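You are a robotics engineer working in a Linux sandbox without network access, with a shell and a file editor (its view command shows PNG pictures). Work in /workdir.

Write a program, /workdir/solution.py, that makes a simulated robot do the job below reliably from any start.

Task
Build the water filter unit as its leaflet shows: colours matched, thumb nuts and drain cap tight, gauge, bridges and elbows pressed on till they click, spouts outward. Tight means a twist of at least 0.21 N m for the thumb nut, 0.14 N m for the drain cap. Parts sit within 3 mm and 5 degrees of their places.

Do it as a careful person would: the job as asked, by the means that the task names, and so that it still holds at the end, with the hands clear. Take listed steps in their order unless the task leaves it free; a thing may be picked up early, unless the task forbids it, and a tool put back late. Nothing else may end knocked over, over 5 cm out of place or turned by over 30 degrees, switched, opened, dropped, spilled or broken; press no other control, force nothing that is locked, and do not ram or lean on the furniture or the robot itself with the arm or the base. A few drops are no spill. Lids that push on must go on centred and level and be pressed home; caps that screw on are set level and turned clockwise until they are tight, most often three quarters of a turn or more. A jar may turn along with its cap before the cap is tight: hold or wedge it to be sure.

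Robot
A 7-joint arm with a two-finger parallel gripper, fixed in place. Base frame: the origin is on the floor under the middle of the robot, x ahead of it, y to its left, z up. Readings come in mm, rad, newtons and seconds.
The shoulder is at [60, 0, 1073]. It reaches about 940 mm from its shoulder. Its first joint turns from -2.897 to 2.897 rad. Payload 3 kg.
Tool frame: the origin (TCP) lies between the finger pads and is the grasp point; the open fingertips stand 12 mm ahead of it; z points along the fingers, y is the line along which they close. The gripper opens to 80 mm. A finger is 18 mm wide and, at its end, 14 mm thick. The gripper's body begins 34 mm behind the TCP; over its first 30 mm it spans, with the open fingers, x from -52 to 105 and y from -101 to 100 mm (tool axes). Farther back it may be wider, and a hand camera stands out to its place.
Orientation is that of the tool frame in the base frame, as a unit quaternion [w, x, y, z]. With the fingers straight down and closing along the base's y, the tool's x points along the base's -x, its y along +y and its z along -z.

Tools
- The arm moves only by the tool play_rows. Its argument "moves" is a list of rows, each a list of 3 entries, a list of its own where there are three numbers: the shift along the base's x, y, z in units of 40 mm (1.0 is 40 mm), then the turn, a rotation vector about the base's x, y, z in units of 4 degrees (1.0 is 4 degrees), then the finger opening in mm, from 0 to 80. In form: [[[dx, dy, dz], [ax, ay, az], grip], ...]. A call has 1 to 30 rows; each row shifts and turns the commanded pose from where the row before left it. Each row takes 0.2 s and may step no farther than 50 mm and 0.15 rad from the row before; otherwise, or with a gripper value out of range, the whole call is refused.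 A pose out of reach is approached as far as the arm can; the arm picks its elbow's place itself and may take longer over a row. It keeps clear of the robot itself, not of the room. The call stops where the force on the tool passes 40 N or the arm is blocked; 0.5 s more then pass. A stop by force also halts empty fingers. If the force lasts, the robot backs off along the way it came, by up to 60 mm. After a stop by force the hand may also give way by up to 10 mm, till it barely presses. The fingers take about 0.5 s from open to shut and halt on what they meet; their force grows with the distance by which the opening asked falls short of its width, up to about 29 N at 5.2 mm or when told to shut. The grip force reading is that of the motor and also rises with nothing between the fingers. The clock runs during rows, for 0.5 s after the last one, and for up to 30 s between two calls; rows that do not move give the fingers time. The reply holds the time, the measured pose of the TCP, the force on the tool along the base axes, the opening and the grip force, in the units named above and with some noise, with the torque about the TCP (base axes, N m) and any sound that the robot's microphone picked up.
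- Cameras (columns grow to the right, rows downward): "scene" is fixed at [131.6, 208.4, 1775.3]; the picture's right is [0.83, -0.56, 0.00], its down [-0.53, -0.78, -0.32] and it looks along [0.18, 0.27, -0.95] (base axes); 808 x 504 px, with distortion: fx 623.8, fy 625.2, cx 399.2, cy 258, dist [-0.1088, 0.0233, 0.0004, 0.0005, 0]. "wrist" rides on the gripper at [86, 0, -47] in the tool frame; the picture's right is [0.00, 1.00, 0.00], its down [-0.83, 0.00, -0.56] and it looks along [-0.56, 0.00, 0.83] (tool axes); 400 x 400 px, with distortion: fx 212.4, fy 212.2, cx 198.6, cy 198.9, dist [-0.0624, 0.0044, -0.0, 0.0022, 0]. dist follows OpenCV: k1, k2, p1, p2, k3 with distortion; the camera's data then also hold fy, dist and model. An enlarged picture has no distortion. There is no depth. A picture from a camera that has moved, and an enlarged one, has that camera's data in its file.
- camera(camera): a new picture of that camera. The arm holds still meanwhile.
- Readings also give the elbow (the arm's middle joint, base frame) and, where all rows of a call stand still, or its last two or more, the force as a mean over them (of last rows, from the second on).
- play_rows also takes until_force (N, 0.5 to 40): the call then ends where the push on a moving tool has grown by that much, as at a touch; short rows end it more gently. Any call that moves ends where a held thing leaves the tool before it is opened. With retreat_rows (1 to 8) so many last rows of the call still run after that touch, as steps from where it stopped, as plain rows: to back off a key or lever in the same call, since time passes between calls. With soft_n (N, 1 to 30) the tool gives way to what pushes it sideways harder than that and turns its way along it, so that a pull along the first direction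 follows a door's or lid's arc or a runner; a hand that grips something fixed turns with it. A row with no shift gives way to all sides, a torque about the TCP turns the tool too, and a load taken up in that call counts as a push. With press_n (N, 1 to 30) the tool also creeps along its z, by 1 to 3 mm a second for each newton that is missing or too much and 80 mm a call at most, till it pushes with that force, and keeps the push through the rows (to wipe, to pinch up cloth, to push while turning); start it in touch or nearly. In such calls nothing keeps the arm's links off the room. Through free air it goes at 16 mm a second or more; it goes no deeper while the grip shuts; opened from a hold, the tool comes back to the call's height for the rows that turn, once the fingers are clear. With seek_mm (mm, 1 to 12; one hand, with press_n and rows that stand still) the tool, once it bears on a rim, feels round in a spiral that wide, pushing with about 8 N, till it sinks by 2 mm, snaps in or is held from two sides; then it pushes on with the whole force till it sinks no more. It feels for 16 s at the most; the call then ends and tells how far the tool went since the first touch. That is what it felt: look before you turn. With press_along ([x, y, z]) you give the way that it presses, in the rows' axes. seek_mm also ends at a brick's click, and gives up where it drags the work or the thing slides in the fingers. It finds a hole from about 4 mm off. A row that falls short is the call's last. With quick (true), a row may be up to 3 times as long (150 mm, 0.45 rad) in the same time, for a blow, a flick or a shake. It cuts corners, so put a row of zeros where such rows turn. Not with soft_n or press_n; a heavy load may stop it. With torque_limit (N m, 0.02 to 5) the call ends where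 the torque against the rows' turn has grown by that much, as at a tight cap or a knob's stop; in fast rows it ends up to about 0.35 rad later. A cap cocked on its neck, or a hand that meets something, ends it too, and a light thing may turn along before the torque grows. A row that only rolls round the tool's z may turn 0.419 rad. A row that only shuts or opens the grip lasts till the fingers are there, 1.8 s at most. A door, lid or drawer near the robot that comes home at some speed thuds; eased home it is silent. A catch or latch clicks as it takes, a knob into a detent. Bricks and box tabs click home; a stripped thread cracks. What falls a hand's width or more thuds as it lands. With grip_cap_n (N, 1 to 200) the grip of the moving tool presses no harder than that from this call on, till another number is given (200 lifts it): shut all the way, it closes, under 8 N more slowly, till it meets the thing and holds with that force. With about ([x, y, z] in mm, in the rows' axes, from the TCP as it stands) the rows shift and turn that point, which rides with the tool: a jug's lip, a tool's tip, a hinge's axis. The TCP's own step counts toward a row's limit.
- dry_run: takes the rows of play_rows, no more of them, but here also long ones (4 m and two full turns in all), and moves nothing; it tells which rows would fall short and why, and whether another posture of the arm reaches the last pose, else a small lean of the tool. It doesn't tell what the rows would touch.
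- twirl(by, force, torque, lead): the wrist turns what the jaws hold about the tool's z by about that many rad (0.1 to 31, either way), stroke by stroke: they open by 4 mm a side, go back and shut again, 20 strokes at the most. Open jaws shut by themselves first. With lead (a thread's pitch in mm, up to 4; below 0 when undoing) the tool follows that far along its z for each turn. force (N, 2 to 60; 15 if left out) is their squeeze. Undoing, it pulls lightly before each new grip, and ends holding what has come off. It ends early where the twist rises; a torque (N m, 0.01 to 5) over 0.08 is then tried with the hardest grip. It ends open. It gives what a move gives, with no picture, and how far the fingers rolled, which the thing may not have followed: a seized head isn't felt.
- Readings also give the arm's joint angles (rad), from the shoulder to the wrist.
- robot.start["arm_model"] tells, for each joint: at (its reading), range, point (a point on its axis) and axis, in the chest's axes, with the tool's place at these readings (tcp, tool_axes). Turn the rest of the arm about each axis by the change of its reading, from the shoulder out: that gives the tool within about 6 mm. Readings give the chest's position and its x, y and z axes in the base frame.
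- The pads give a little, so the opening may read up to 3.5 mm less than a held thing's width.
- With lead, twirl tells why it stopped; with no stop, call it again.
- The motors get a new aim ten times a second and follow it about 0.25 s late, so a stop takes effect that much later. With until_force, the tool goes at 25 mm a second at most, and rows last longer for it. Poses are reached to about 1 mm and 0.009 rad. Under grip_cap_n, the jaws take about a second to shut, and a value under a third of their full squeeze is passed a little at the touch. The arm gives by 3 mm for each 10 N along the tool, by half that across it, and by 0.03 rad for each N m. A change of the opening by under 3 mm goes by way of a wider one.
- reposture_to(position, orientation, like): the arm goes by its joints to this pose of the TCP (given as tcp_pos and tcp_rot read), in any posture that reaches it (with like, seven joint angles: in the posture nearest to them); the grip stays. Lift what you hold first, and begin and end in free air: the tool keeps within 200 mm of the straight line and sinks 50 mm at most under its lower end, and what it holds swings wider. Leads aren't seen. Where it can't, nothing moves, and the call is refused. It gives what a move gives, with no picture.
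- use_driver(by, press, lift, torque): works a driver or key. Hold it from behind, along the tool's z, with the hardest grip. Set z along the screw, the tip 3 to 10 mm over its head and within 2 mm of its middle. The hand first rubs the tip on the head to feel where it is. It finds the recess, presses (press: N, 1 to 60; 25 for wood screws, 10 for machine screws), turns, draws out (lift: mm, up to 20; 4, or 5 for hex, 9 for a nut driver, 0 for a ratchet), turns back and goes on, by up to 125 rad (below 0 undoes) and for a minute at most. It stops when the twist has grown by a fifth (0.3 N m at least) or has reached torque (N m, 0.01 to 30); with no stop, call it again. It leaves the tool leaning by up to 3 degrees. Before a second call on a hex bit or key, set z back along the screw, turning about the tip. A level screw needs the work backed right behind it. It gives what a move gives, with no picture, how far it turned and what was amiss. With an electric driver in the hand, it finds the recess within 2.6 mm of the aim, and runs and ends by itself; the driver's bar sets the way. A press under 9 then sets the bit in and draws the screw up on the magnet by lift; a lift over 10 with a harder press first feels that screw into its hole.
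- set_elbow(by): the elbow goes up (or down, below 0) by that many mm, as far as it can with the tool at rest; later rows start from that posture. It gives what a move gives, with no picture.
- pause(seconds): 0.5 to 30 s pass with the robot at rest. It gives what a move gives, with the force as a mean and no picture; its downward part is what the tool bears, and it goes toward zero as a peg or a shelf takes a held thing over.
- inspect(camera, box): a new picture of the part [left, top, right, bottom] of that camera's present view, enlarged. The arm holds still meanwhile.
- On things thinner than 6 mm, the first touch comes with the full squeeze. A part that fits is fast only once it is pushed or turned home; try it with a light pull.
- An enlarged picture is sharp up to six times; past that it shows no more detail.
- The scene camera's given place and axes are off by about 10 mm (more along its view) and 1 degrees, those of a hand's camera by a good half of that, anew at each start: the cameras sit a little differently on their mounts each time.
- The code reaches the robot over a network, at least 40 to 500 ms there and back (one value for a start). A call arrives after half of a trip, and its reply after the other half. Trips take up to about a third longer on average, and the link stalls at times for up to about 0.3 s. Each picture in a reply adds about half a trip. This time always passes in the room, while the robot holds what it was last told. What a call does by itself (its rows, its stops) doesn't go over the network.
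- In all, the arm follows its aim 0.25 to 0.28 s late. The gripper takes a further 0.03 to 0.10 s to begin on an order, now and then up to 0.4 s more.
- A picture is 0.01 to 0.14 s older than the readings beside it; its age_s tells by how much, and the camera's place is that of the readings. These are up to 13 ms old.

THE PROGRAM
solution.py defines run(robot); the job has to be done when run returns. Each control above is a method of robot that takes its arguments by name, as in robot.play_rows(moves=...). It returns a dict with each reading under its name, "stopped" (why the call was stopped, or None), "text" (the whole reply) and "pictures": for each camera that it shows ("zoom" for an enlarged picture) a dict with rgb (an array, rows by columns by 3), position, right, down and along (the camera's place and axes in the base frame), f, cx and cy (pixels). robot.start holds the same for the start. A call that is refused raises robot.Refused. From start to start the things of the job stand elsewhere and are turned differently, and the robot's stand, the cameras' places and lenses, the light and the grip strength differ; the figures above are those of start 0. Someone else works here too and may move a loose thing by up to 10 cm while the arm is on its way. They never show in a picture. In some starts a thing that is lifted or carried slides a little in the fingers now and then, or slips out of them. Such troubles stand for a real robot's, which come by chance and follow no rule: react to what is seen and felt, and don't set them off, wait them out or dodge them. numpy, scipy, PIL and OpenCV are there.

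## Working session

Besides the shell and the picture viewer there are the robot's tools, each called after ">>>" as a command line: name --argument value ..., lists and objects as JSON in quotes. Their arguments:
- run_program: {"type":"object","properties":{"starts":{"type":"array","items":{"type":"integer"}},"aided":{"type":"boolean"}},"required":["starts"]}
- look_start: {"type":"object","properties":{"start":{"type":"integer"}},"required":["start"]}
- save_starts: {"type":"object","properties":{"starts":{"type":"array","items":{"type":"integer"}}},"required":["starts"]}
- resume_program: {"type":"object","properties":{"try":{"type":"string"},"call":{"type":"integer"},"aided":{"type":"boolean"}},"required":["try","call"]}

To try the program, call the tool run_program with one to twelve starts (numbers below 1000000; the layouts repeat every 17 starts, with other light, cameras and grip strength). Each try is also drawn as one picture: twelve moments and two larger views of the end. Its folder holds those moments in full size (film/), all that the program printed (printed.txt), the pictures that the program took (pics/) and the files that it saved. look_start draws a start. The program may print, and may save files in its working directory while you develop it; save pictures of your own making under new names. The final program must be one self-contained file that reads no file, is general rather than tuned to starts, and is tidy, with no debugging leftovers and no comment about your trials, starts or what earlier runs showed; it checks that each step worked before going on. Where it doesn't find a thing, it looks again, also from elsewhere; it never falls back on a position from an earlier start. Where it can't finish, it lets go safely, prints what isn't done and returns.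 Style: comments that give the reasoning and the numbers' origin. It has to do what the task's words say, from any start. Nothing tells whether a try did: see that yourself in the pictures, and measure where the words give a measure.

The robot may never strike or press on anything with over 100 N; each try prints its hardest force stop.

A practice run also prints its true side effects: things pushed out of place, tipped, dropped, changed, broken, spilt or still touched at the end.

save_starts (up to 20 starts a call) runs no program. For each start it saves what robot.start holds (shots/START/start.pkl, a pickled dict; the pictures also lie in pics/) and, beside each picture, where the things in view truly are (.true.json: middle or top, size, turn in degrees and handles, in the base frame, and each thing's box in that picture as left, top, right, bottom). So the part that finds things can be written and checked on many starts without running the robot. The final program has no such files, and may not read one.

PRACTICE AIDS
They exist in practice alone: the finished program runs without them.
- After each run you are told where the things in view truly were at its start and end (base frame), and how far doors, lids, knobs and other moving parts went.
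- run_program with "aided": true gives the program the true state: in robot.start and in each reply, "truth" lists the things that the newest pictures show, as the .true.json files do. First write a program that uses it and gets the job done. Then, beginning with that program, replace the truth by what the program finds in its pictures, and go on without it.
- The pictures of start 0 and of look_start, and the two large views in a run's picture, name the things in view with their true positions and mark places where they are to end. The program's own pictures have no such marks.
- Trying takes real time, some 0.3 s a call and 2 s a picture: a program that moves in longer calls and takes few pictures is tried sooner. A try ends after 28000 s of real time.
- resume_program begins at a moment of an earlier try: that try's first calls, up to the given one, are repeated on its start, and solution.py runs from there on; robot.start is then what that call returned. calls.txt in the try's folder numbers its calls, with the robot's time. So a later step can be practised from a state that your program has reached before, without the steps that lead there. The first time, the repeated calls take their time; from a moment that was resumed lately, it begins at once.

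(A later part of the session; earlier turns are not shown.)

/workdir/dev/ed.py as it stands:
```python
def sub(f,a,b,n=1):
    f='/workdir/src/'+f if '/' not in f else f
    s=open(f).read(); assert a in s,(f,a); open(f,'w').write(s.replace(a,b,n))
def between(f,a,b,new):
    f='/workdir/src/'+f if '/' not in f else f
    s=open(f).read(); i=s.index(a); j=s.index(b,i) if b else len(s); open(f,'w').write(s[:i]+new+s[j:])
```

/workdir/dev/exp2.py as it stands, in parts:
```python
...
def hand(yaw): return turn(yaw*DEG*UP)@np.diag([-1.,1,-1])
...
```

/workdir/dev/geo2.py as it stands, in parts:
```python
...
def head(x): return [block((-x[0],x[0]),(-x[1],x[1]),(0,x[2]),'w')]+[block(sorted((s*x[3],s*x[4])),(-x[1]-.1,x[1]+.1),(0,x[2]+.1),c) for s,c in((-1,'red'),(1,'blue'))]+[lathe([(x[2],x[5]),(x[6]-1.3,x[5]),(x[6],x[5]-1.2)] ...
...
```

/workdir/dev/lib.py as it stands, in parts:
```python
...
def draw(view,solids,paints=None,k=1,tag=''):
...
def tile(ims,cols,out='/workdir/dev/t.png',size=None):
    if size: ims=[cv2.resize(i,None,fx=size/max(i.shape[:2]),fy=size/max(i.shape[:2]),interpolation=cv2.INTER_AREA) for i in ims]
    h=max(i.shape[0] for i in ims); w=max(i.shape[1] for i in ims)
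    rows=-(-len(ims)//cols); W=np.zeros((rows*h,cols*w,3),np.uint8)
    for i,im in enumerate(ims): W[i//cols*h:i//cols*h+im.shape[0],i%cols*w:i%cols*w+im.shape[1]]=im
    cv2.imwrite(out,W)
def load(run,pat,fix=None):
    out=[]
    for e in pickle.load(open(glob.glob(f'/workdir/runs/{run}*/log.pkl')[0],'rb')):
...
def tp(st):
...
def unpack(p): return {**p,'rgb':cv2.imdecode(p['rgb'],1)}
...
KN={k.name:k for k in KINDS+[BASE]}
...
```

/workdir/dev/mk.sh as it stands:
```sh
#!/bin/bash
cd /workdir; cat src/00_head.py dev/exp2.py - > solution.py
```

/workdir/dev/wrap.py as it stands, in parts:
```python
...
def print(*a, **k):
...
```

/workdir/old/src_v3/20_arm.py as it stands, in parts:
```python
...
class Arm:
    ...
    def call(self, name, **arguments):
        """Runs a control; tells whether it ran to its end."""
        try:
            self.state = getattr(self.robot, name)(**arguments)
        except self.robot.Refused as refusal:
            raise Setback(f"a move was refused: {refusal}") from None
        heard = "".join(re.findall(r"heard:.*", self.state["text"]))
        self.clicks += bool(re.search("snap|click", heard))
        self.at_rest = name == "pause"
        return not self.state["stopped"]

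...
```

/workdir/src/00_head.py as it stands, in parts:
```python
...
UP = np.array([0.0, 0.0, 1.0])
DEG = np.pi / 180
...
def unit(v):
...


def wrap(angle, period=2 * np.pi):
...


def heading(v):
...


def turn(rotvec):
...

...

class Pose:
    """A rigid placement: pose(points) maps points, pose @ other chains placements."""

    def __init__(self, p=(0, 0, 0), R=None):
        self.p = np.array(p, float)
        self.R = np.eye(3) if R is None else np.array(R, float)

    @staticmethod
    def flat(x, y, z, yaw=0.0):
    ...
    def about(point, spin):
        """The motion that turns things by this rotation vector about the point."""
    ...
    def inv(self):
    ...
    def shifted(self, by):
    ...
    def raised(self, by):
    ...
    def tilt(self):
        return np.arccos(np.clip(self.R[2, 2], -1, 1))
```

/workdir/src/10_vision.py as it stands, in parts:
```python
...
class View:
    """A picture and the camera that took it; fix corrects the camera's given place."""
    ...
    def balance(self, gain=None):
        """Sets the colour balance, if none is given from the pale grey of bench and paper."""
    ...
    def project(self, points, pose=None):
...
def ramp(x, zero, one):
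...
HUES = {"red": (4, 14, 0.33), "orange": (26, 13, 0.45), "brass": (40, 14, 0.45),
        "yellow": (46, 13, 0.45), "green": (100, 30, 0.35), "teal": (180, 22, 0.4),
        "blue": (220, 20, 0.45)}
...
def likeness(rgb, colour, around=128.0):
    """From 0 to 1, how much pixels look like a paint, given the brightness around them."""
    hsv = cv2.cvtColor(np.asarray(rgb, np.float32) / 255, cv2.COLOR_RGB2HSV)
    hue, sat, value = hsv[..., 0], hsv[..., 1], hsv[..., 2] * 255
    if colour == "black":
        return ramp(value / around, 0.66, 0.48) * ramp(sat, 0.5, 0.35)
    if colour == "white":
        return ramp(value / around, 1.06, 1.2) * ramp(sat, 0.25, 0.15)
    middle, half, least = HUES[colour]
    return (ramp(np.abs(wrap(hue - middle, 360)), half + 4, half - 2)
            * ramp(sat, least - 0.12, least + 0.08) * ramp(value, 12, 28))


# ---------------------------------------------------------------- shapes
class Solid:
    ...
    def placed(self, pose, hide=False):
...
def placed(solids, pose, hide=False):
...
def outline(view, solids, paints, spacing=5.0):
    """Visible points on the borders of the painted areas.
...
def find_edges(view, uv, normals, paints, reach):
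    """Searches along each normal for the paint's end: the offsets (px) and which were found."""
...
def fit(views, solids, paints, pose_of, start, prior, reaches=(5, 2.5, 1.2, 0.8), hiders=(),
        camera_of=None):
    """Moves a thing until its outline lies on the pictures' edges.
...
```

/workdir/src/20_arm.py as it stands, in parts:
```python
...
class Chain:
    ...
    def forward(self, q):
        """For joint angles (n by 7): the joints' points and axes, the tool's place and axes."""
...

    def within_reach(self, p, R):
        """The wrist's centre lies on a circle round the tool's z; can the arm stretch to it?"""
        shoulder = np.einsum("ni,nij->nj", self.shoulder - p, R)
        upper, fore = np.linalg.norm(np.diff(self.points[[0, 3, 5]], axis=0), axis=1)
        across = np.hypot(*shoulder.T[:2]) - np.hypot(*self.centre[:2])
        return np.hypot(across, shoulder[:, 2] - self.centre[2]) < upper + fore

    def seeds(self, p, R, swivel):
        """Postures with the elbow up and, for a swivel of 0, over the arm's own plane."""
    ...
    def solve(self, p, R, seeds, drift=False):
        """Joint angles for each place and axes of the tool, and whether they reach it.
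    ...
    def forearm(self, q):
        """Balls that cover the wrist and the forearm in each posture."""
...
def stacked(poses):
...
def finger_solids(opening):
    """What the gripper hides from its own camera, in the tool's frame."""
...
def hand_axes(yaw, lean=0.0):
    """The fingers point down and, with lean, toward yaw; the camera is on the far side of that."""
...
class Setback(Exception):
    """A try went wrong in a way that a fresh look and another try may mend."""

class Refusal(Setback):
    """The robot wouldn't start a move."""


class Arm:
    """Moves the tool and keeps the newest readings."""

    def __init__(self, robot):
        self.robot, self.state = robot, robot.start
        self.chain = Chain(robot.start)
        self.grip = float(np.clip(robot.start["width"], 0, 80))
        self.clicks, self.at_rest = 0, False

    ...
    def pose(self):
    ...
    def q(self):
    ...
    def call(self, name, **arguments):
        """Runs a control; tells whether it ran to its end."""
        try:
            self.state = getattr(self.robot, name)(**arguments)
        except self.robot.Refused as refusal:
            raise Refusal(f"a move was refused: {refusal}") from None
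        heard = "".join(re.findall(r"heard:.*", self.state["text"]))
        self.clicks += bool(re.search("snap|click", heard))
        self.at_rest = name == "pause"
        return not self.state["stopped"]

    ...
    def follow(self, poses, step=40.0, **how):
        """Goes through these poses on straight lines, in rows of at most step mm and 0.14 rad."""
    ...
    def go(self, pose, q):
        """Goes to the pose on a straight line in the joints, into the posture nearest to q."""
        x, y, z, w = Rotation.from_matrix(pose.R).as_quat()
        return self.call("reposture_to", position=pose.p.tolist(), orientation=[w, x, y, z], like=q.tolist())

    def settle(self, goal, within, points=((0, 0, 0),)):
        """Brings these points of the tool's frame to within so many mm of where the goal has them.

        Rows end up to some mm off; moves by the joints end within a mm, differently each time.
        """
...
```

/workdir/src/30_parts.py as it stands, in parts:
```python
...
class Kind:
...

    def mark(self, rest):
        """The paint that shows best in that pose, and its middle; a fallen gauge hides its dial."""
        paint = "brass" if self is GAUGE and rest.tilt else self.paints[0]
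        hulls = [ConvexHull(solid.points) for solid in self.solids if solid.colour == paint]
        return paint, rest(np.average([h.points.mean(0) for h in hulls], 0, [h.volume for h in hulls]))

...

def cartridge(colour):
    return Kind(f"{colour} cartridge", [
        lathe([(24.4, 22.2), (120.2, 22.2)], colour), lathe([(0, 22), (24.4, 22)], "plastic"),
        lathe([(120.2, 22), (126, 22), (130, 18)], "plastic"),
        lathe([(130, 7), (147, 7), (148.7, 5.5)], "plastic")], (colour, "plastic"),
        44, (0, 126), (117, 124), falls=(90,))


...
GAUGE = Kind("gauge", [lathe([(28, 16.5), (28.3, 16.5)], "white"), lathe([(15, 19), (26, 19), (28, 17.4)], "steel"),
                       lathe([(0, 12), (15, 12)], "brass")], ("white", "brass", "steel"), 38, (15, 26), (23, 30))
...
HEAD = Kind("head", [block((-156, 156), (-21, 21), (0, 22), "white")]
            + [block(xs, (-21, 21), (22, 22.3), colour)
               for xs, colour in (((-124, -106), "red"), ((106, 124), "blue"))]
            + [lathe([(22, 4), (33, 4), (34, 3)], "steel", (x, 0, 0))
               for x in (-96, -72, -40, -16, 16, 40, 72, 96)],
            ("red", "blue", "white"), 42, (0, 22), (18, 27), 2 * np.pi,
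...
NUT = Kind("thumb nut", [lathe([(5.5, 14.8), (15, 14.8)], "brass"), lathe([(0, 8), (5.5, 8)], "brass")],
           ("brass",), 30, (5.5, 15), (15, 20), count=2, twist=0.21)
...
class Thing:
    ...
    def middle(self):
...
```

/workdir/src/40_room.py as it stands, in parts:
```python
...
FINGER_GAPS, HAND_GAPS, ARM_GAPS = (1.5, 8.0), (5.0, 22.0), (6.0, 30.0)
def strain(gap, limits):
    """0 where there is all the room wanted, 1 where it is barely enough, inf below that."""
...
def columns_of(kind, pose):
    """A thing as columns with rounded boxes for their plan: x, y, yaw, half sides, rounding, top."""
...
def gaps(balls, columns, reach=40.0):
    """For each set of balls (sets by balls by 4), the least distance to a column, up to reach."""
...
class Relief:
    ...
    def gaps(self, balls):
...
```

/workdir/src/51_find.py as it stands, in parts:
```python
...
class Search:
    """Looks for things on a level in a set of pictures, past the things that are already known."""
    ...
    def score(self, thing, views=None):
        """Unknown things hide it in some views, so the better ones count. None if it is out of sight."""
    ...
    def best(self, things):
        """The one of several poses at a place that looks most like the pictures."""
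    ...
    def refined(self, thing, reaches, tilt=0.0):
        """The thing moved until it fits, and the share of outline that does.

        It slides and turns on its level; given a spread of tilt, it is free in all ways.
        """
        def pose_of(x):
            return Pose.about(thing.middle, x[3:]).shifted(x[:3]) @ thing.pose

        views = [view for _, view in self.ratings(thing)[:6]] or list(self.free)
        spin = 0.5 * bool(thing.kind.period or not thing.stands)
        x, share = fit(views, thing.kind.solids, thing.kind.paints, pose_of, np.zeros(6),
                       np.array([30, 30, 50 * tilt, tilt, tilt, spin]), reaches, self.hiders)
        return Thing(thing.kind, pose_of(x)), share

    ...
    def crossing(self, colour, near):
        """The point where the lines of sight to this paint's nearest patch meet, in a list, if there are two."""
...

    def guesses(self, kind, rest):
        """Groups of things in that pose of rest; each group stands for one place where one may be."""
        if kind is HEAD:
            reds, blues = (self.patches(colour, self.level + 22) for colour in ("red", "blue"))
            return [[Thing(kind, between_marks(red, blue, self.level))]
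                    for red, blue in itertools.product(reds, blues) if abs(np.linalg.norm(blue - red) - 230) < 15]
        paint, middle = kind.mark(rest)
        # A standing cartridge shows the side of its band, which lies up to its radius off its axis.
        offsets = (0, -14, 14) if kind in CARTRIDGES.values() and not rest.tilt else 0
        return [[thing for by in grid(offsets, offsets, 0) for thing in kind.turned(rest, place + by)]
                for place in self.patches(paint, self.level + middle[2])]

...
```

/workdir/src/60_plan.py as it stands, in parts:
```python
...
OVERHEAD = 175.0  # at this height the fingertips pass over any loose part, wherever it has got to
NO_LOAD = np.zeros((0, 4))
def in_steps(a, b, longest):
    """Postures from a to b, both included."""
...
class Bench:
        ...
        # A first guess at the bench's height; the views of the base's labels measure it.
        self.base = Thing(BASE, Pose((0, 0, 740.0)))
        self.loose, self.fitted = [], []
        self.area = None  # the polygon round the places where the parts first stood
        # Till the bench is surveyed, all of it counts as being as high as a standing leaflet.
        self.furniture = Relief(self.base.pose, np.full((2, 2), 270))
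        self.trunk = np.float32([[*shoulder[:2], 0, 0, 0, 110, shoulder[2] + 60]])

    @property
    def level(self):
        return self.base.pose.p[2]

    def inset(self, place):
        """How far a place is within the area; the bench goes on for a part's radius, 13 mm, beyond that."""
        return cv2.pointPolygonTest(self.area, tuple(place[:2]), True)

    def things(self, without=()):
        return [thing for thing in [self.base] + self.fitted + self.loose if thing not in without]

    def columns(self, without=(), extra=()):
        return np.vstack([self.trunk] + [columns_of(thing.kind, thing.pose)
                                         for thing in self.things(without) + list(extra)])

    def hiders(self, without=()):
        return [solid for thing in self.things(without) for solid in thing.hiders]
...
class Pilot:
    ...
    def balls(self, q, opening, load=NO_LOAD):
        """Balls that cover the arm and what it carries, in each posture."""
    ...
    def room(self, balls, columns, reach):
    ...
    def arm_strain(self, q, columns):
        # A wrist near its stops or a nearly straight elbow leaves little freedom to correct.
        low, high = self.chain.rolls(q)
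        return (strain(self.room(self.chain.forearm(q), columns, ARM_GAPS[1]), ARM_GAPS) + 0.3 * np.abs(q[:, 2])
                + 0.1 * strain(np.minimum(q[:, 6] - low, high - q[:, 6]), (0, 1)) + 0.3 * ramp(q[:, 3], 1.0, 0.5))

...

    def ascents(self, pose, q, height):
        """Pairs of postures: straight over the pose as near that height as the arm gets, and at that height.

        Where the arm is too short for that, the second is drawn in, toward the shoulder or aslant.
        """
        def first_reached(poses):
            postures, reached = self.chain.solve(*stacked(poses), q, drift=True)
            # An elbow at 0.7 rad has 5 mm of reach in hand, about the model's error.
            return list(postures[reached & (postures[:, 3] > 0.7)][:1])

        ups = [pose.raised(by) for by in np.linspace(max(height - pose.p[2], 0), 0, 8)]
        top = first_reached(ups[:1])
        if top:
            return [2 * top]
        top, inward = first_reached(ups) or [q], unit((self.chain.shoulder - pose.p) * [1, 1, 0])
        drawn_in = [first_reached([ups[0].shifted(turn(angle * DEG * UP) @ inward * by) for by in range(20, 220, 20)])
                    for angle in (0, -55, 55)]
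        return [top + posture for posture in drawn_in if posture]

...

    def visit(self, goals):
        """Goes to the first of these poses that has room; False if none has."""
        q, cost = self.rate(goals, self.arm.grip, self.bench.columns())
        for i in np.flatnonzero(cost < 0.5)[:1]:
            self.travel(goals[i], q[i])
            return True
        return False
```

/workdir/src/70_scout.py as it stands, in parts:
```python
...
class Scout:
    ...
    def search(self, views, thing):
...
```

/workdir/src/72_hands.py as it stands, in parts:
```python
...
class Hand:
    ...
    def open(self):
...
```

View /workdir/dev/t.png

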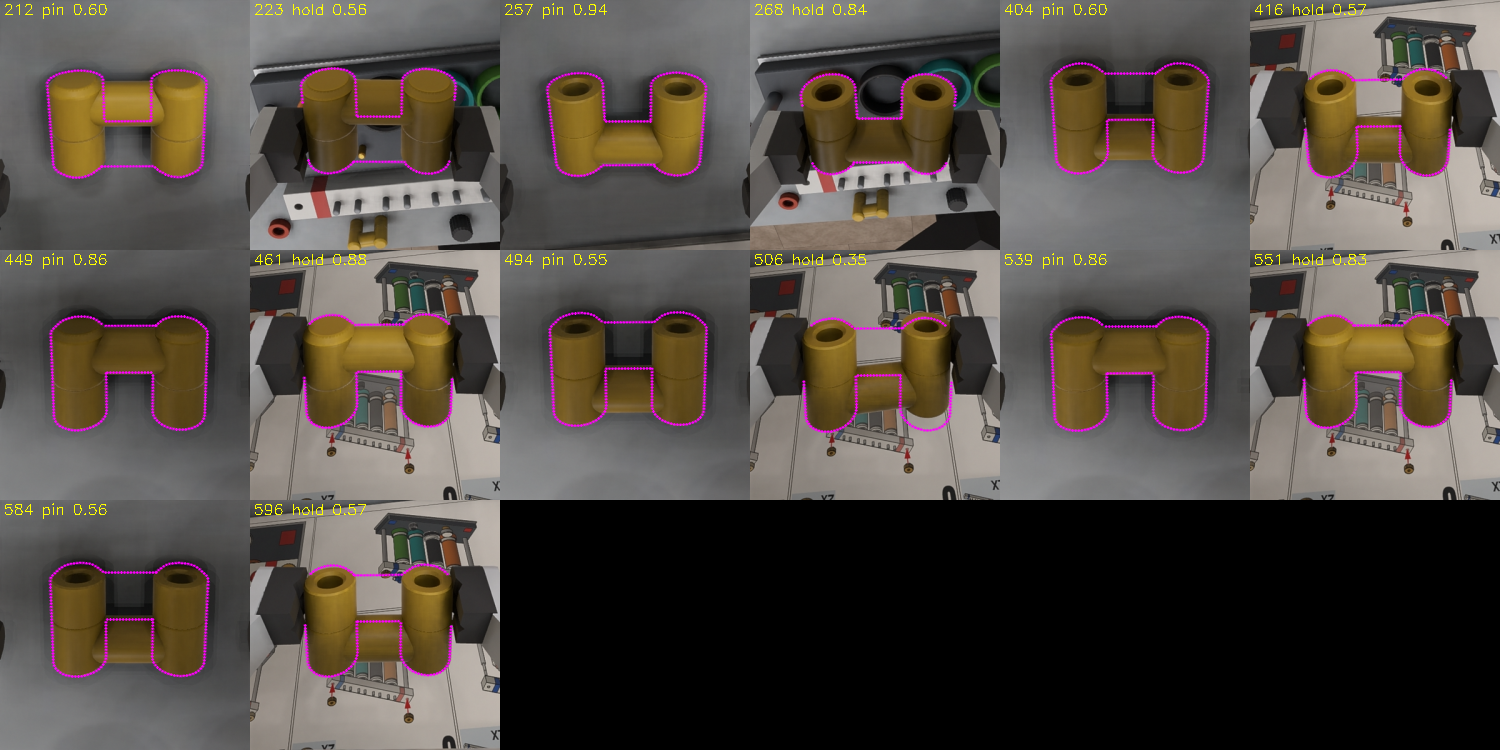

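```bash
cd /workdir && cp -r src old/src_v4 && cat > dev/e1.py <<'E'
exec(open('/workdir/dev/ed.py').read())
# ---- glare
sub('10_vision.py','''    middle, half, least = HUES[colour]
    return (ramp(np.abs(wrap(hue - middle, 360)), half + 4, half - 2)
            * ramp(sat, least - 0.12, least + 0.08) * ramp(value, 12, 28))''',
'''    middle, half, least = HUES[colour]
    like = (ramp(np.abs(wrap(hue - middle, 360)), half + 4, half - 2)
            * ramp(sat, least - 0.12, least + 0.08) * ramp(value, 12, 28))
    # Where brass mirrors the lamp, it outshines the camera's range and loses its colour.
    return np.maximum(like, ramp(value, 238, 250) * ramp(sat, 0.04, 0.1)) if colour == "brass" else like''')
# ---- arm
between('20_arm.py','class Refusal','class Arm','')
sub('20_arm.py','raise Refusal(f"a move','raise Setback(f"a move')
sub('20_arm.py','''        return self.call("reposture_to", position=pose.p.tolist(), orientation=[w, x, y, z], like=q.tolist())
''','''        try:
            return self.call("reposture_to", position=pose.p.tolist(), orientation=[w, x, y, z], like=q.tolist())
        except Setback:
            # Where the robot refuses that, rows take the tool along the same way.
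            return self.follow([*self.chain.poses(np.linspace(self.q, q, 9)[1:-1]), pose])
''')
sub('20_arm.py','''    def within_reach(self''','''    def poses(self, q):
        return list(map(Pose, *self.forward(q)[2:]))

    def within_reach(self''')
# ---- pilot
sub('60_plan.py','''        # A wrist near its stops or a nearly straight elbow leaves little freedom to correct.
        low, high = self.chain.rolls(q)
        return (strain(self.room(self.chain.forearm(q), columns, ARM_GAPS[1]), ARM_GAPS) + 0.3 * np.abs(q[:, 2])
                + 0.1 * strain(np.minimum(q[:, 6] - low, high - q[:, 6]), (0, 1)) + 0.3 * ramp(q[:, 3], 1.0, 0.5))''',
'''        # A wrist near its stops, or a nearly straight wrist or elbow, leaves little freedom to correct.
        low, high = self.chain.rolls(q)
        return (strain(self.room(self.chain.forearm(q), columns, ARM_GAPS[1]), ARM_GAPS) + 0.3 * np.abs(q[:, 2])
                + 0.1 * strain(np.minimum(q[:, 6] - low, high - q[:, 6]), (0, 1))
                + 0.3 * ramp(q[:, 3], 1.0, 0.5) + ramp(q[:, 5], 0.3, -0.4))''')
between('60_plan.py','    def ascents(','    def visit(','''    def first_reached(self, poses, seeds):
        """The posture, in a list, for the first of these poses that the arm gets to."""
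        postures, reached = self.chain.solve(*stacked(poses), seeds, drift=True)
        # An elbow at 0.7 rad has 5 mm of reach in hand, about the model's error.
        return list(postures[reached & (postures[:, 3] > 0.7)][:1])

    def ascent(self, pose, q):
        """A function that gives, for a height, pairs of postures: one straight over the pose, one at that height.

        Where the arm can't rise that far, the second is drawn in, toward the shoulder or aslant, or set upright.
        """
        rungs, inward = [q], unit((self.chain.shoulder - pose.p) * [1, 1, 0])
        while len(rungs) < 28 and (higher := self.first_reached([pose.raised(20 * len(rungs))], rungs[-1])):
            rungs += higher

        @lru_cache
        def pairs(height):
            rise = max(height - pose.p[2], 0)
            top = np.array([np.interp(rise / 20, range(len(rungs)), joint) for joint in np.transpose(rungs)])
            if rise / 20 <= len(rungs) - 1:
                return [[top, top]]
            lines = [[pose.raised(rise).shifted(turn(angle * DEG * UP) @ inward * by) for by in range(20, 220, 20)]
                     for angle in (0, -55, 55)]
            upright = [Pose(drawn_in.p, hand_axes(heading(pose.R[:, 1]) - np.pi / 2)) for drawn_in in lines[0]]
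            ends = sum((self.first_reached(line, top) for line in lines), [])
            return [[top, end] for end in ends or self.first_reached(upright, self.chain.seeds(*stacked(upright), 0))]

        return pairs

    def route(self, tool, q, over, load):
        """The postures of the lowest way, by the joints, between a straight rise and a straight descent."""
        start, columns, end = self.arm.pose, self.bench.columns(), tool.p[2] + over
        ups, downs = self.ascent(start, self.arm.q), self.ascent(tool, q)
        for margin, height in itertools.product((18, 6), np.arange(min(start.p[2], end), self.bench.level + 540, 20)):
            for up, down in itertools.product(ups(height), downs(max(height, end))):
                ends = list(itertools.pairwise(up + down[::-1]))
                # These steps move the hand by about 15 mm.
                legs = [self.balls(in_steps(a, b, [.017, .023, .03, .023, .03, .03, .04]), self.arm.width, load)
                        for a, b in ends]
                lowest = (legs[1][..., 2] - legs[1][..., 3]).min() - self.bench.level
                if lowest > OVERHEAD - 20 and self.room(np.vstack(legs), columns, 20).min() > margin:
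                    # Short legs stay near the straight line, so the robot doesn't pick a way of its own.
                    return np.vstack([up[0]] + [in_steps(a, b, [0.8] * 6 + [3])[1:] for a, b in ends])
        raise Setback("no clear way there")

    def travel(self, tool, q, over=0, load=NO_LOAD):
        """Goes over a pose that has the posture q, by that much or as high as the arm gets there.

        load holds balls for a thing in the hand.
        """
        arm, postures = self.arm, self.route(tool, q, over, load)
        way = self.chain.poses(postures)
        # The model is some mm off, so the last pose is put right over the true one.
        rise, top = way[0].p[2] - arm.pose.p[2], way[-1].p[2] - tool.p[2]
        way[-1] = tool.raised(top)
        if rise > 4 and not arm.rise(rise):
            raise Setback("stopped on the way up")
        # As it rises, the arm may swing its elbow otherwise than foreseen; the way is then planned anew.
        if rise > 20 and np.abs(arm.q - postures[0]).max() > 0.3:
            return self.travel(tool, q, over, load)
        if not (all(map(arm.go, way[1:], postures[1:])) and (top < over + 4 or arm.follow([tool.raised(over)]))):
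            raise Setback("stopped on the way")

''')
# ---- parts
between('30_parts.py','    def mark(self','def cartridge','''    def centre(self, paint=None):
        """The middle of its volume, or of that part of it which has this paint."""
        hulls = [ConvexHull(solid.points) for solid in self.solids if paint in (None, solid.colour)]
        return np.average([hull.points.mean(0) for hull in hulls], 0, [hull.volume for hull in hulls])

    def mark(self, rest):
        """The paint that shows best in that pose, and its middle; a fallen gauge hides its dial."""
        paint = "brass" if self is GAUGE and rest.tilt else self.paints[0]
        return paint, rest(self.centre(paint))

    def turned(self, rest, point):
        """Things in that pose, at all yaws that can be told apart, with their mark at the point."""
        rest = rest.shifted(-self.mark(rest)[1])
        return [Thing(self, Pose.flat(*point, yaw) @ rest)
                for yaw in np.arange(0, Thing(self, rest).period or 0.1, 30.1 * DEG)]


''')
sub('30_parts.py','''    @property
    def solids(self):
        return placed(self.kind.solids, self.pose)
''','''    @property
    def period(self):
        """The turn about the upright after which it looks the same; 0 for a round thing on its foot or head."""
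        return self.kind.period if abs(self.pose.R[2, 2]) > 0.95 else 2 * np.pi

    @property
    def solids(self):
        return placed(self.kind.solids, self.pose)
''')
open('/workdir/src/30_parts.py','a').write('''
    def settled(self, levels):
        """The thing on the nearest of these levels, tipped by up to 25 degrees to where its weight is lowest."""
        faces = ConvexHull(self.corners).equations
        heights = -faces @ np.append(self.pose(self.kind.centre()), 1)
        down = faces[np.argmin(heights + 1e3 * (faces[:, 2] > -0.9) + faces[:, 2]), :3]
        thing = Thing(self.kind, Pose.about(self.middle, swing(-down, UP)) @ self.pose)
        return Thing(self.kind, thing.pose.raised(min(levels - thing.bottom, key=abs)))
''')
sub('00_head.py','''class Pose:''','''def swing(a, b):
    """The least rotation vector that turns the direction a into b."""
    axis = np.cross(a, b)
    return axis / (np.linalg.norm(axis) + 1e-12) * np.arctan2(np.linalg.norm(axis), a @ b)


class Pose:''')
sub('00_head.py','''        return np.arccos(np.clip(self.R[2, 2], -1, 1))''','''        return np.arccos(np.clip(self.R[2, 2], -1, 1).round(9))''')
# ---- search
sub('51_find.py','''        spin = 0.5 * bool(thing.kind.period or not thing.stands)
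        x, share = fit(views, thing.kind.solids, thing.kind.paints, pose_of, np.zeros(6),
                       np.array([30, 30, 50 * tilt, tilt, tilt, spin]), reaches, self.hiders)''',
'''        x, share = fit(views, thing.kind.solids, thing.kind.paints, pose_of, np.zeros(6),
                       np.array([30, 30, 50 * tilt, tilt, tilt, 0.5 * bool(thing.period)]), reaches, self.hiders)''')
sub('51_find.py','''    def guesses(self''','''    def posed(self, rough, levels):
        """How a thing that may have tumbled lies, and the merit of that guess: about 1.4 at best.

        It mostly rests on one of the levels; propped up by something, it can lie anyhow.
        """
        kind, starts, options = rough.kind, [rough], []
        for tilt in np.arange(0, max(kind.falls, default=-1) + 1, 45) * DEG:
            rolls = np.arange(0, kind.period * (0 < tilt < 3) or 0.1, 45.1 * DEG)
            rests = [Pose(R=turn([tilt, 0, 0]) @ turn(roll * UP)) for roll in rolls]
            starts += [self.best([thing for rest in rests for thing in kind.turned(rest, point)])
                       for point in self.crossing(kind.mark(rests[0])[0], rough.middle)]
        for start in starts:
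            free, _ = self.refined(start, (9, 6, 4, 2), 0.2)
            for thing, doubt in ((free, 0.15), (free.settled(levels), 0)):
                thing, share = self.refined(thing, (2, 1))
                options.append((thing, share + 0.5 * (self.score(thing) or 0) - doubt))
        return max(options, key=lambda option: option[1])

    def guesses(self''')
E
python3 dev/e1.py && cat > dev/ex1.py <<'E'
# offline test of Search.posed on the collected cases
exec(open('/workdir/dev/lib.py').read())
import time
C=pickle.load(open(sys.argv[1],'rb')); ims=[]
for c in C:
    tag='%s %d %s'%(c['run'][4:],c['n'],c['name'])
    if len(sys.argv)>2 and not re.search(sys.argv[2],tag+' real'*int(c['real'])): continue
    cal=c['cal']; views=[]; kind=KN[c['name']]; B=Pose(*cal['base']); Bi=B.inv()
    for p,st,T in c['pics']:
        p=unpack(p); p['position']=p['position']-cal['offset']; v=View(p,cal['fix']); v.tool=tp(st); v.hiders=placed(finger_solids(st['width']),v.tool,hide=True); v.balance(cal['gain']); views.append(v)
    if not views or not c['mark']: continue
    m=c['mark']; known=[Thing(KN[t[0]],Pose(t[1],t[2])) for t in [m['base']]+m['loose']+m['fitted']]
    known=[t for t in known if not(t.kind is kind and np.linalg.norm((t.middle-c['mid'])[:2])<60 and c['real'])]
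    rest=min(kind.rests,key=lambda r:abs(r.tilt/DEG-c['t'])); R=Thing(kind,rest)
    S=Search(views,known,c['mid'][2]-R.middle[2])
    rough=S.best([Thing(kind,t.pose.shifted(c['mid']-t.middle)) for t in kind.turned(rest,c['mid'])])
    if kind is HEAD: rough,_=S.refined(rough,(20,10))
    cols=np.vstack([columns_of(t.kind,t.pose) for t in known])
    t0=time.time(); levels=np.append(B.p[2],[col[6] for col in cols if gaps(np.array([[[*rough.middle[:2],0,0]]]),col[None])<15])
    thing,merit=S.posed(rough,levels)
    T=c['pics'][-1][2]; t=min(T,key=lambda t:np.linalg.norm(t['centre']-thing.middle)+99*(c['name'].split()[-1] not in t['name']))
    print(tag,'REAL' if c['real'] else '    ',Bi(thing.middle).round(),'t%.0f'%(thing.pose.tilt/DEG),'m%.2f'%merit,'sc%.2f'%(S.score(thing) or 0),*([(t['centre']-thing.middle).round(1),'t',t['tilt']] if c['real'] else []),'%.0fs'%(time.time()-t0),flush=True)
    ims+=[draw(v,thing.solids,kind.paints,1,tag+' %.2f'%merit) for v in views]
if len(ims)<40: tile(ims,6,size=250)
E
export OMP_NUM_THREADS=1; (python3 dev/ex1.py dev/cases.pkl real > dev/a.txt 2>&1 &  python3 dev/ex1.py dev/cases.pkl '^(?!.*real)' > dev/b.txt 2>&1; wait); cat dev/a.txt; sort -t m -k2 dev/b.txt | awk '{print}' | grep -E 'm(0\.[6-9]|1\.)' ; wc -l dev/b.txt
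```

```text
start5 370 black cartridge REAL [-227.   36.   74.] t0 m1.34 sc0.87 [ 0.6 -0.1 -0.6] t 0 1s
start8 356 drain cap REAL [153. 160.   9.] t0 m1.17 sc0.91 [-0.9  0.   0.1] t 0 1s
start10 270 orange cartridge REAL [-285.  -13.   74.] t0 m1.29 sc0.96 [ 0.3 -0.8 -0.3] t 0 1s
start10 421 gauge REAL [241. -81.  14.] t0 m1.20 sc0.91 [-0.1 -1.  -0.1] t 0 1s
start10 1113 seal ring REAL [-224.  -26.    4.] t0 m0.93 sc0.79 [ 0.1 -0.2  0.1] t 0 1s
start11 204 bridge REAL [ 82. 129.   8.] t90 m1.38 sc0.97 [-0.  -0.2 -0.3] t 90 3s
start11 249 bridge REAL [-16. 136.   8.] t90 m1.38 sc0.96 [ 0.2 -0.5 -0.3] t 90 2s
start11 293 bridge REAL [-16. 135.   8.] t90 m1.36 sc0.97 [ 0.3 -0.7 -0.3] t 90 3s
start11 396 bridge REAL [-16. 135.   8.] t90 m1.37 sc0.96 [ 0.3 -0.7 -0.3] t 90 6s
start11 441 bridge REAL [-61. 153.   8.] t90 m1.41 sc0.97 [ 0.3 -0.4 -0.3] t 90 5s
start11 486 bridge REAL [-60. 152.   8.] t90 m1.39 sc0.97 [-0.3 -0.5 -0.3] t 90 5s
start11 531 bridge REAL [-58. 153.   8.] t90 m1.35 sc0.97 [ 0.5 -0.7 -0.3] t 90 3s
start11 576 bridge REAL [-60. 152.   8.] t90 m1.42 sc0.97 [-0.2 -0.8 -0.3] t 90 2s
start11 621 bridge REAL [-60. 149.   8.] t90 m1.43 sc0.96 [ 0.3  0.1 -0.3] t 90 2s
start11 666 bridge REAL [-60. 152.   8.] t90 m1.42 sc0.97 [ 0.2 -0.7 -0.3] t 90 2s
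start11 713 bridge REAL [-61. 150.   8.] t90 m1.42 sc0.96 [ 0.1 -0.6 -0.3] t 90 2s
start11 758 bridge REAL [-64.  83.   8.] t90 m1.36 sc0.94 [-0.1  0.1 -0.3] t 90 3s
start11 805 bridge REAL [-46. 151.   8.] t90 m1.42 sc0.97 [ 0.1 -0.  -0.3] t 90 3s
start11 850 bridge REAL [-106.  149.    8.] t90 m1.42 sc0.96 [ 0.3 -0.4 -0.3] t 90 5s
start11 906 bridge REAL [-105.  151.    8.] t90 m1.37 sc0.96 [-0.4  0.1 -0.3] t 90 3s
start11 952 bridge REAL [-106.  150.    8.] t90 m1.38 sc0.96 [-0.1 -0.2 -0.3] t 90 3s
start11 1008 bridge REAL [-106.  150.    8.] t90 m1.42 sc0.96 [ 0.5  0.  -0.3] t 90 2s
start11 1061 bridge REAL [  6. 189.  19.] t89 m1.23 sc0.96 [-0.2 -0.5  0.4] t 90 2s
start16 191 seal ring REAL [15. 91.  4.] t0 m1.38 sc0.98 [-0.9  0.3 -0.3] t 0 1s
start16 573 seal ring REAL [-250. -213.    4.] t0 m1.37 sc0.99 [ 0.  -0.3 -0.3] t 0 1s
start16 1122 red elbow REAL [-103.   25.  214.] t180 m0.73 sc0.54 [-29.2  27.3 -19.9] t 0 2s
start19 282 gauge REAL [207. 162.  14.] t0 m1.19 sc0.92 [ 0.6 -0.5  0.3] t 0 1s
start19 320 gauge REAL [207. 163.  14.] t0 m1.20 sc0.92 [ 0.5 -0.7  0.3] t 0 1s
start19 694 seal ring REAL [-243.  -30.    4.] t0 m1.35 sc0.98 [-0.  -0.7  0.5] t 0 1s
start22 206 teal cartridge REAL [261.  47.  74.] t0 m1.28 sc0.83 [ 0.2 -0.3 -0.6] t 0 1s
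start22 317 thumb nut REAL [ 89. 129.   8.] t0 m1.28 sc0.95 [0.6 0.3 0.3] t 0 1s
start22 396 drain cap REAL [356. -72.  14.] t135 m0.82 sc0.59 [-1.2 -1.9  1.6] t 44 1s
start22 590 drain cap REAL [355. -73.  14.] t90 m0.67 sc0.58 [ 0.2 -0.8  2.2] t 44 1s
start22 795 drain cap REAL [355. -74.  15.] t41 m0.71 sc0.59 [ 0.1 -0.6  0.3] t 44 1s
start22 1143 drain cap REAL [356. -75.  14.] t90 m0.69 sc0.59 [-1.   0.4  2.2] t 44 1s
start22 1240 drain cap REAL [-48. -34.  40.] t135 m0.34 sc0.00 [-9.2  0.1 -0.4] t 0 1s
start22 1353 drain cap REAL [355. -73.  15.] t40 m0.71 sc0.59 [ 0.1 -0.8  0.4] t 44 1s
start22 1450 drain cap REAL [-50. -32.  37.] t121 m0.54 sc0.00 [-7.5 -1.7  3.2] t 0 1s
start22 1562 drain cap REAL [356. -73.  14.] t135 m0.79 sc0.63 [-1.2 -1.7  1.6] t 44 2s
start22 1756 drain cap REAL [356. -75.  14.] t90 m0.70 sc0.60 [-0.9  0.5  2.2] t 44 2s
start24 391 seal ring REAL [-206.  152.    4.] t0 m1.40 sc0.99 [ 0.  -0.1  0.2] t 0 1s
start24 739 seal ring REAL [-186.   98.    4.] t0 m1.41 sc0.99 [ 0.1 -0.   0.2] t 0 1s
start24 932 thumb nut REAL [-285.  -17.    8.] t0 m0.94 sc0.85 [-0.1 -0.1  0.6] t 0 2s
start24 966 thumb nut REAL [-285.  -17.    8.] t0 m0.96 sc0.86 [-0.2 -0.2  0.6] t 0 2s
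start24 1002 thumb nut REAL [-285.  -17.    8.] t0 m0.90 sc0.85 [-0.3 -0.3  0.6] t 0 2s
start24 1114 thumb nut REAL [-286.  -16.    8.] t36 m0.87 sc0.86 [-0.5 -1.5 -0.3] t 0 1s
start24 1221 thumb nut REAL [-286.  -26.   11.] t39 m0.75 sc0.84 [-0.8 -0.5 -2.7] t 0 2s
start24 1318 thumb nut REAL [-286.  -29.   13.] t143 m0.87 sc0.87 [ 0.4  1.7 -4.5] t 0 2s
start24 1352 thumb nut REAL [-285.  -29.   13.] t144 m0.84 sc0.87 [ 0.2  1.7 -4.6] t 0 2s
start24 1434 head REAL [  80. -136.   17.] t0 m1.35 sc0.93 [ 0.1 -0.4  0.1] t 0 1s
start26 351 thumb nut REAL [138. 169.   8.] t0 m1.34 sc0.96 [0.3 0.3 0.7] t 0 2s
start26 925 head REAL [ 16. -99.  17.] t0 m0.89 sc0.29 [-0.7  0.1  0.2] t 0 1s
start6 619 seal ring REAL [-42. 157.   4.] t0 m1.38 sc0.98 [-0.  -0.   0.1] t 0 1s
start22 1048 drain cap      [-215.   43.   14.] t90 m0.61 sc0.00 0s
start22 409 drain cap      [189. 162.  67.] t77 m0.65 sc0.60 0s
start22 1156 drain cap      [111. 141. 116.] t140 m0.67 sc0.64 0s
start22 709 drain cap      [-279.   88.   14.] t135 m0.68 sc0.00 1s
start10 199 red elbow      [59. 81. 15.] t0 m0.89 sc0.00 0s
46 dev/b.txt
```

```bash
cd /workdir && export OMP_NUM_THREADS=1; python3 dev/ex1.py dev/cases.pkl 'start24 (932|1114|1318)|start16 1122|start10 199|start22 (795|396)|start26 925' >/dev/null
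```

```text
(no output)
```

View /workdir/dev/t.png

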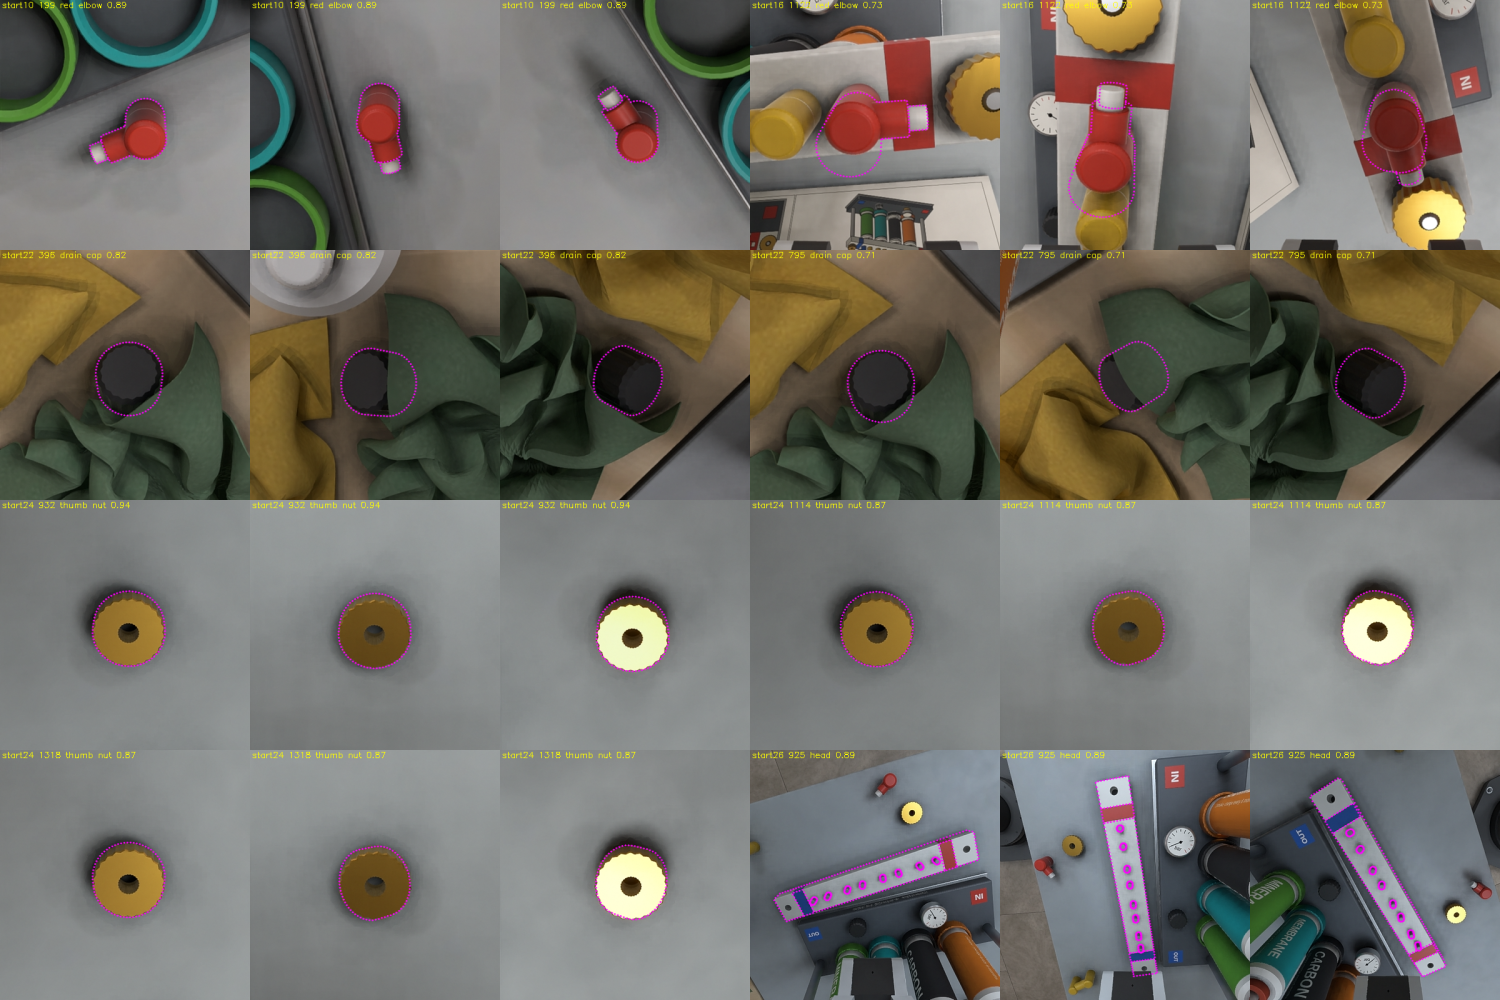

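```bash
cd /workdir && export OMP_NUM_THREADS=1; cat > dev/q3.py <<'E'
exec(open('/workdir/dev/lib.py').read())
C=pickle.load(open('dev/cases.pkl','rb')); c=[c for c in C if c['n']==1318][0]; cal=c['cal']; ims=[]
for p,st,T in c['pics']:
    p=unpack(p); p['position']=p['position']-cal['offset']; v=View(p,cal['fix']); v.balance(cal['gain'])
    t=min(T,key=lambda t:np.linalg.norm(t['centre']-c['mid'])); th=Thing(NUT,Pose((*t['centre'][:2],cal['base'][0][2])))
    x,s=fit([v],NUT.solids,NUT.paints,lambda x:th.pose.shifted([*x,0]),[0,0],[3,3]); print(x,s)
    P,N,Cc=outline(v,placed(NUT.solids,th.pose.shifted([*x,0])),NUT.paints); uv=v.project(P); o,f=find_edges(v,uv,N,Cc,4)
    im=cv2.resize(np.hstack([v.rgb[120:280,120:280,::-1],np.repeat((v.paint('brass')[120:280,120:280,None]*255).astype(np.uint8),3,2)]),None,fx=3,fy=3)
    for u,n,oo,ff in zip(uv,N,o,f):
        cv2.circle(im,tuple(((u-120+.5)*3).astype(int)),1,(255,0,255),-1); cv2.circle(im,tuple(((u+n*oo-120+.5)*3).astype(int)),2,(0,255,0) if ff else (0,0,255),-1)
    ims.append(im); print(v.rgb[200,170],v.rgb[150,200],v.gain)
tile(ims,2,size=750)
E
python3 dev/q3.py
```

```text
[-0.17 -0.07] 0.4787234042553192
[156 120  47] [83 72 48] [0.94 1.   1.06]
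[-0.61  0.42] 0.5425531914893617
[98 72 25] [89 92 93] [0.94 1.   1.06]
[0.28 0.42] 0.5
[253 254 210] [30 24 20] [0.94 1.   1.06]
```

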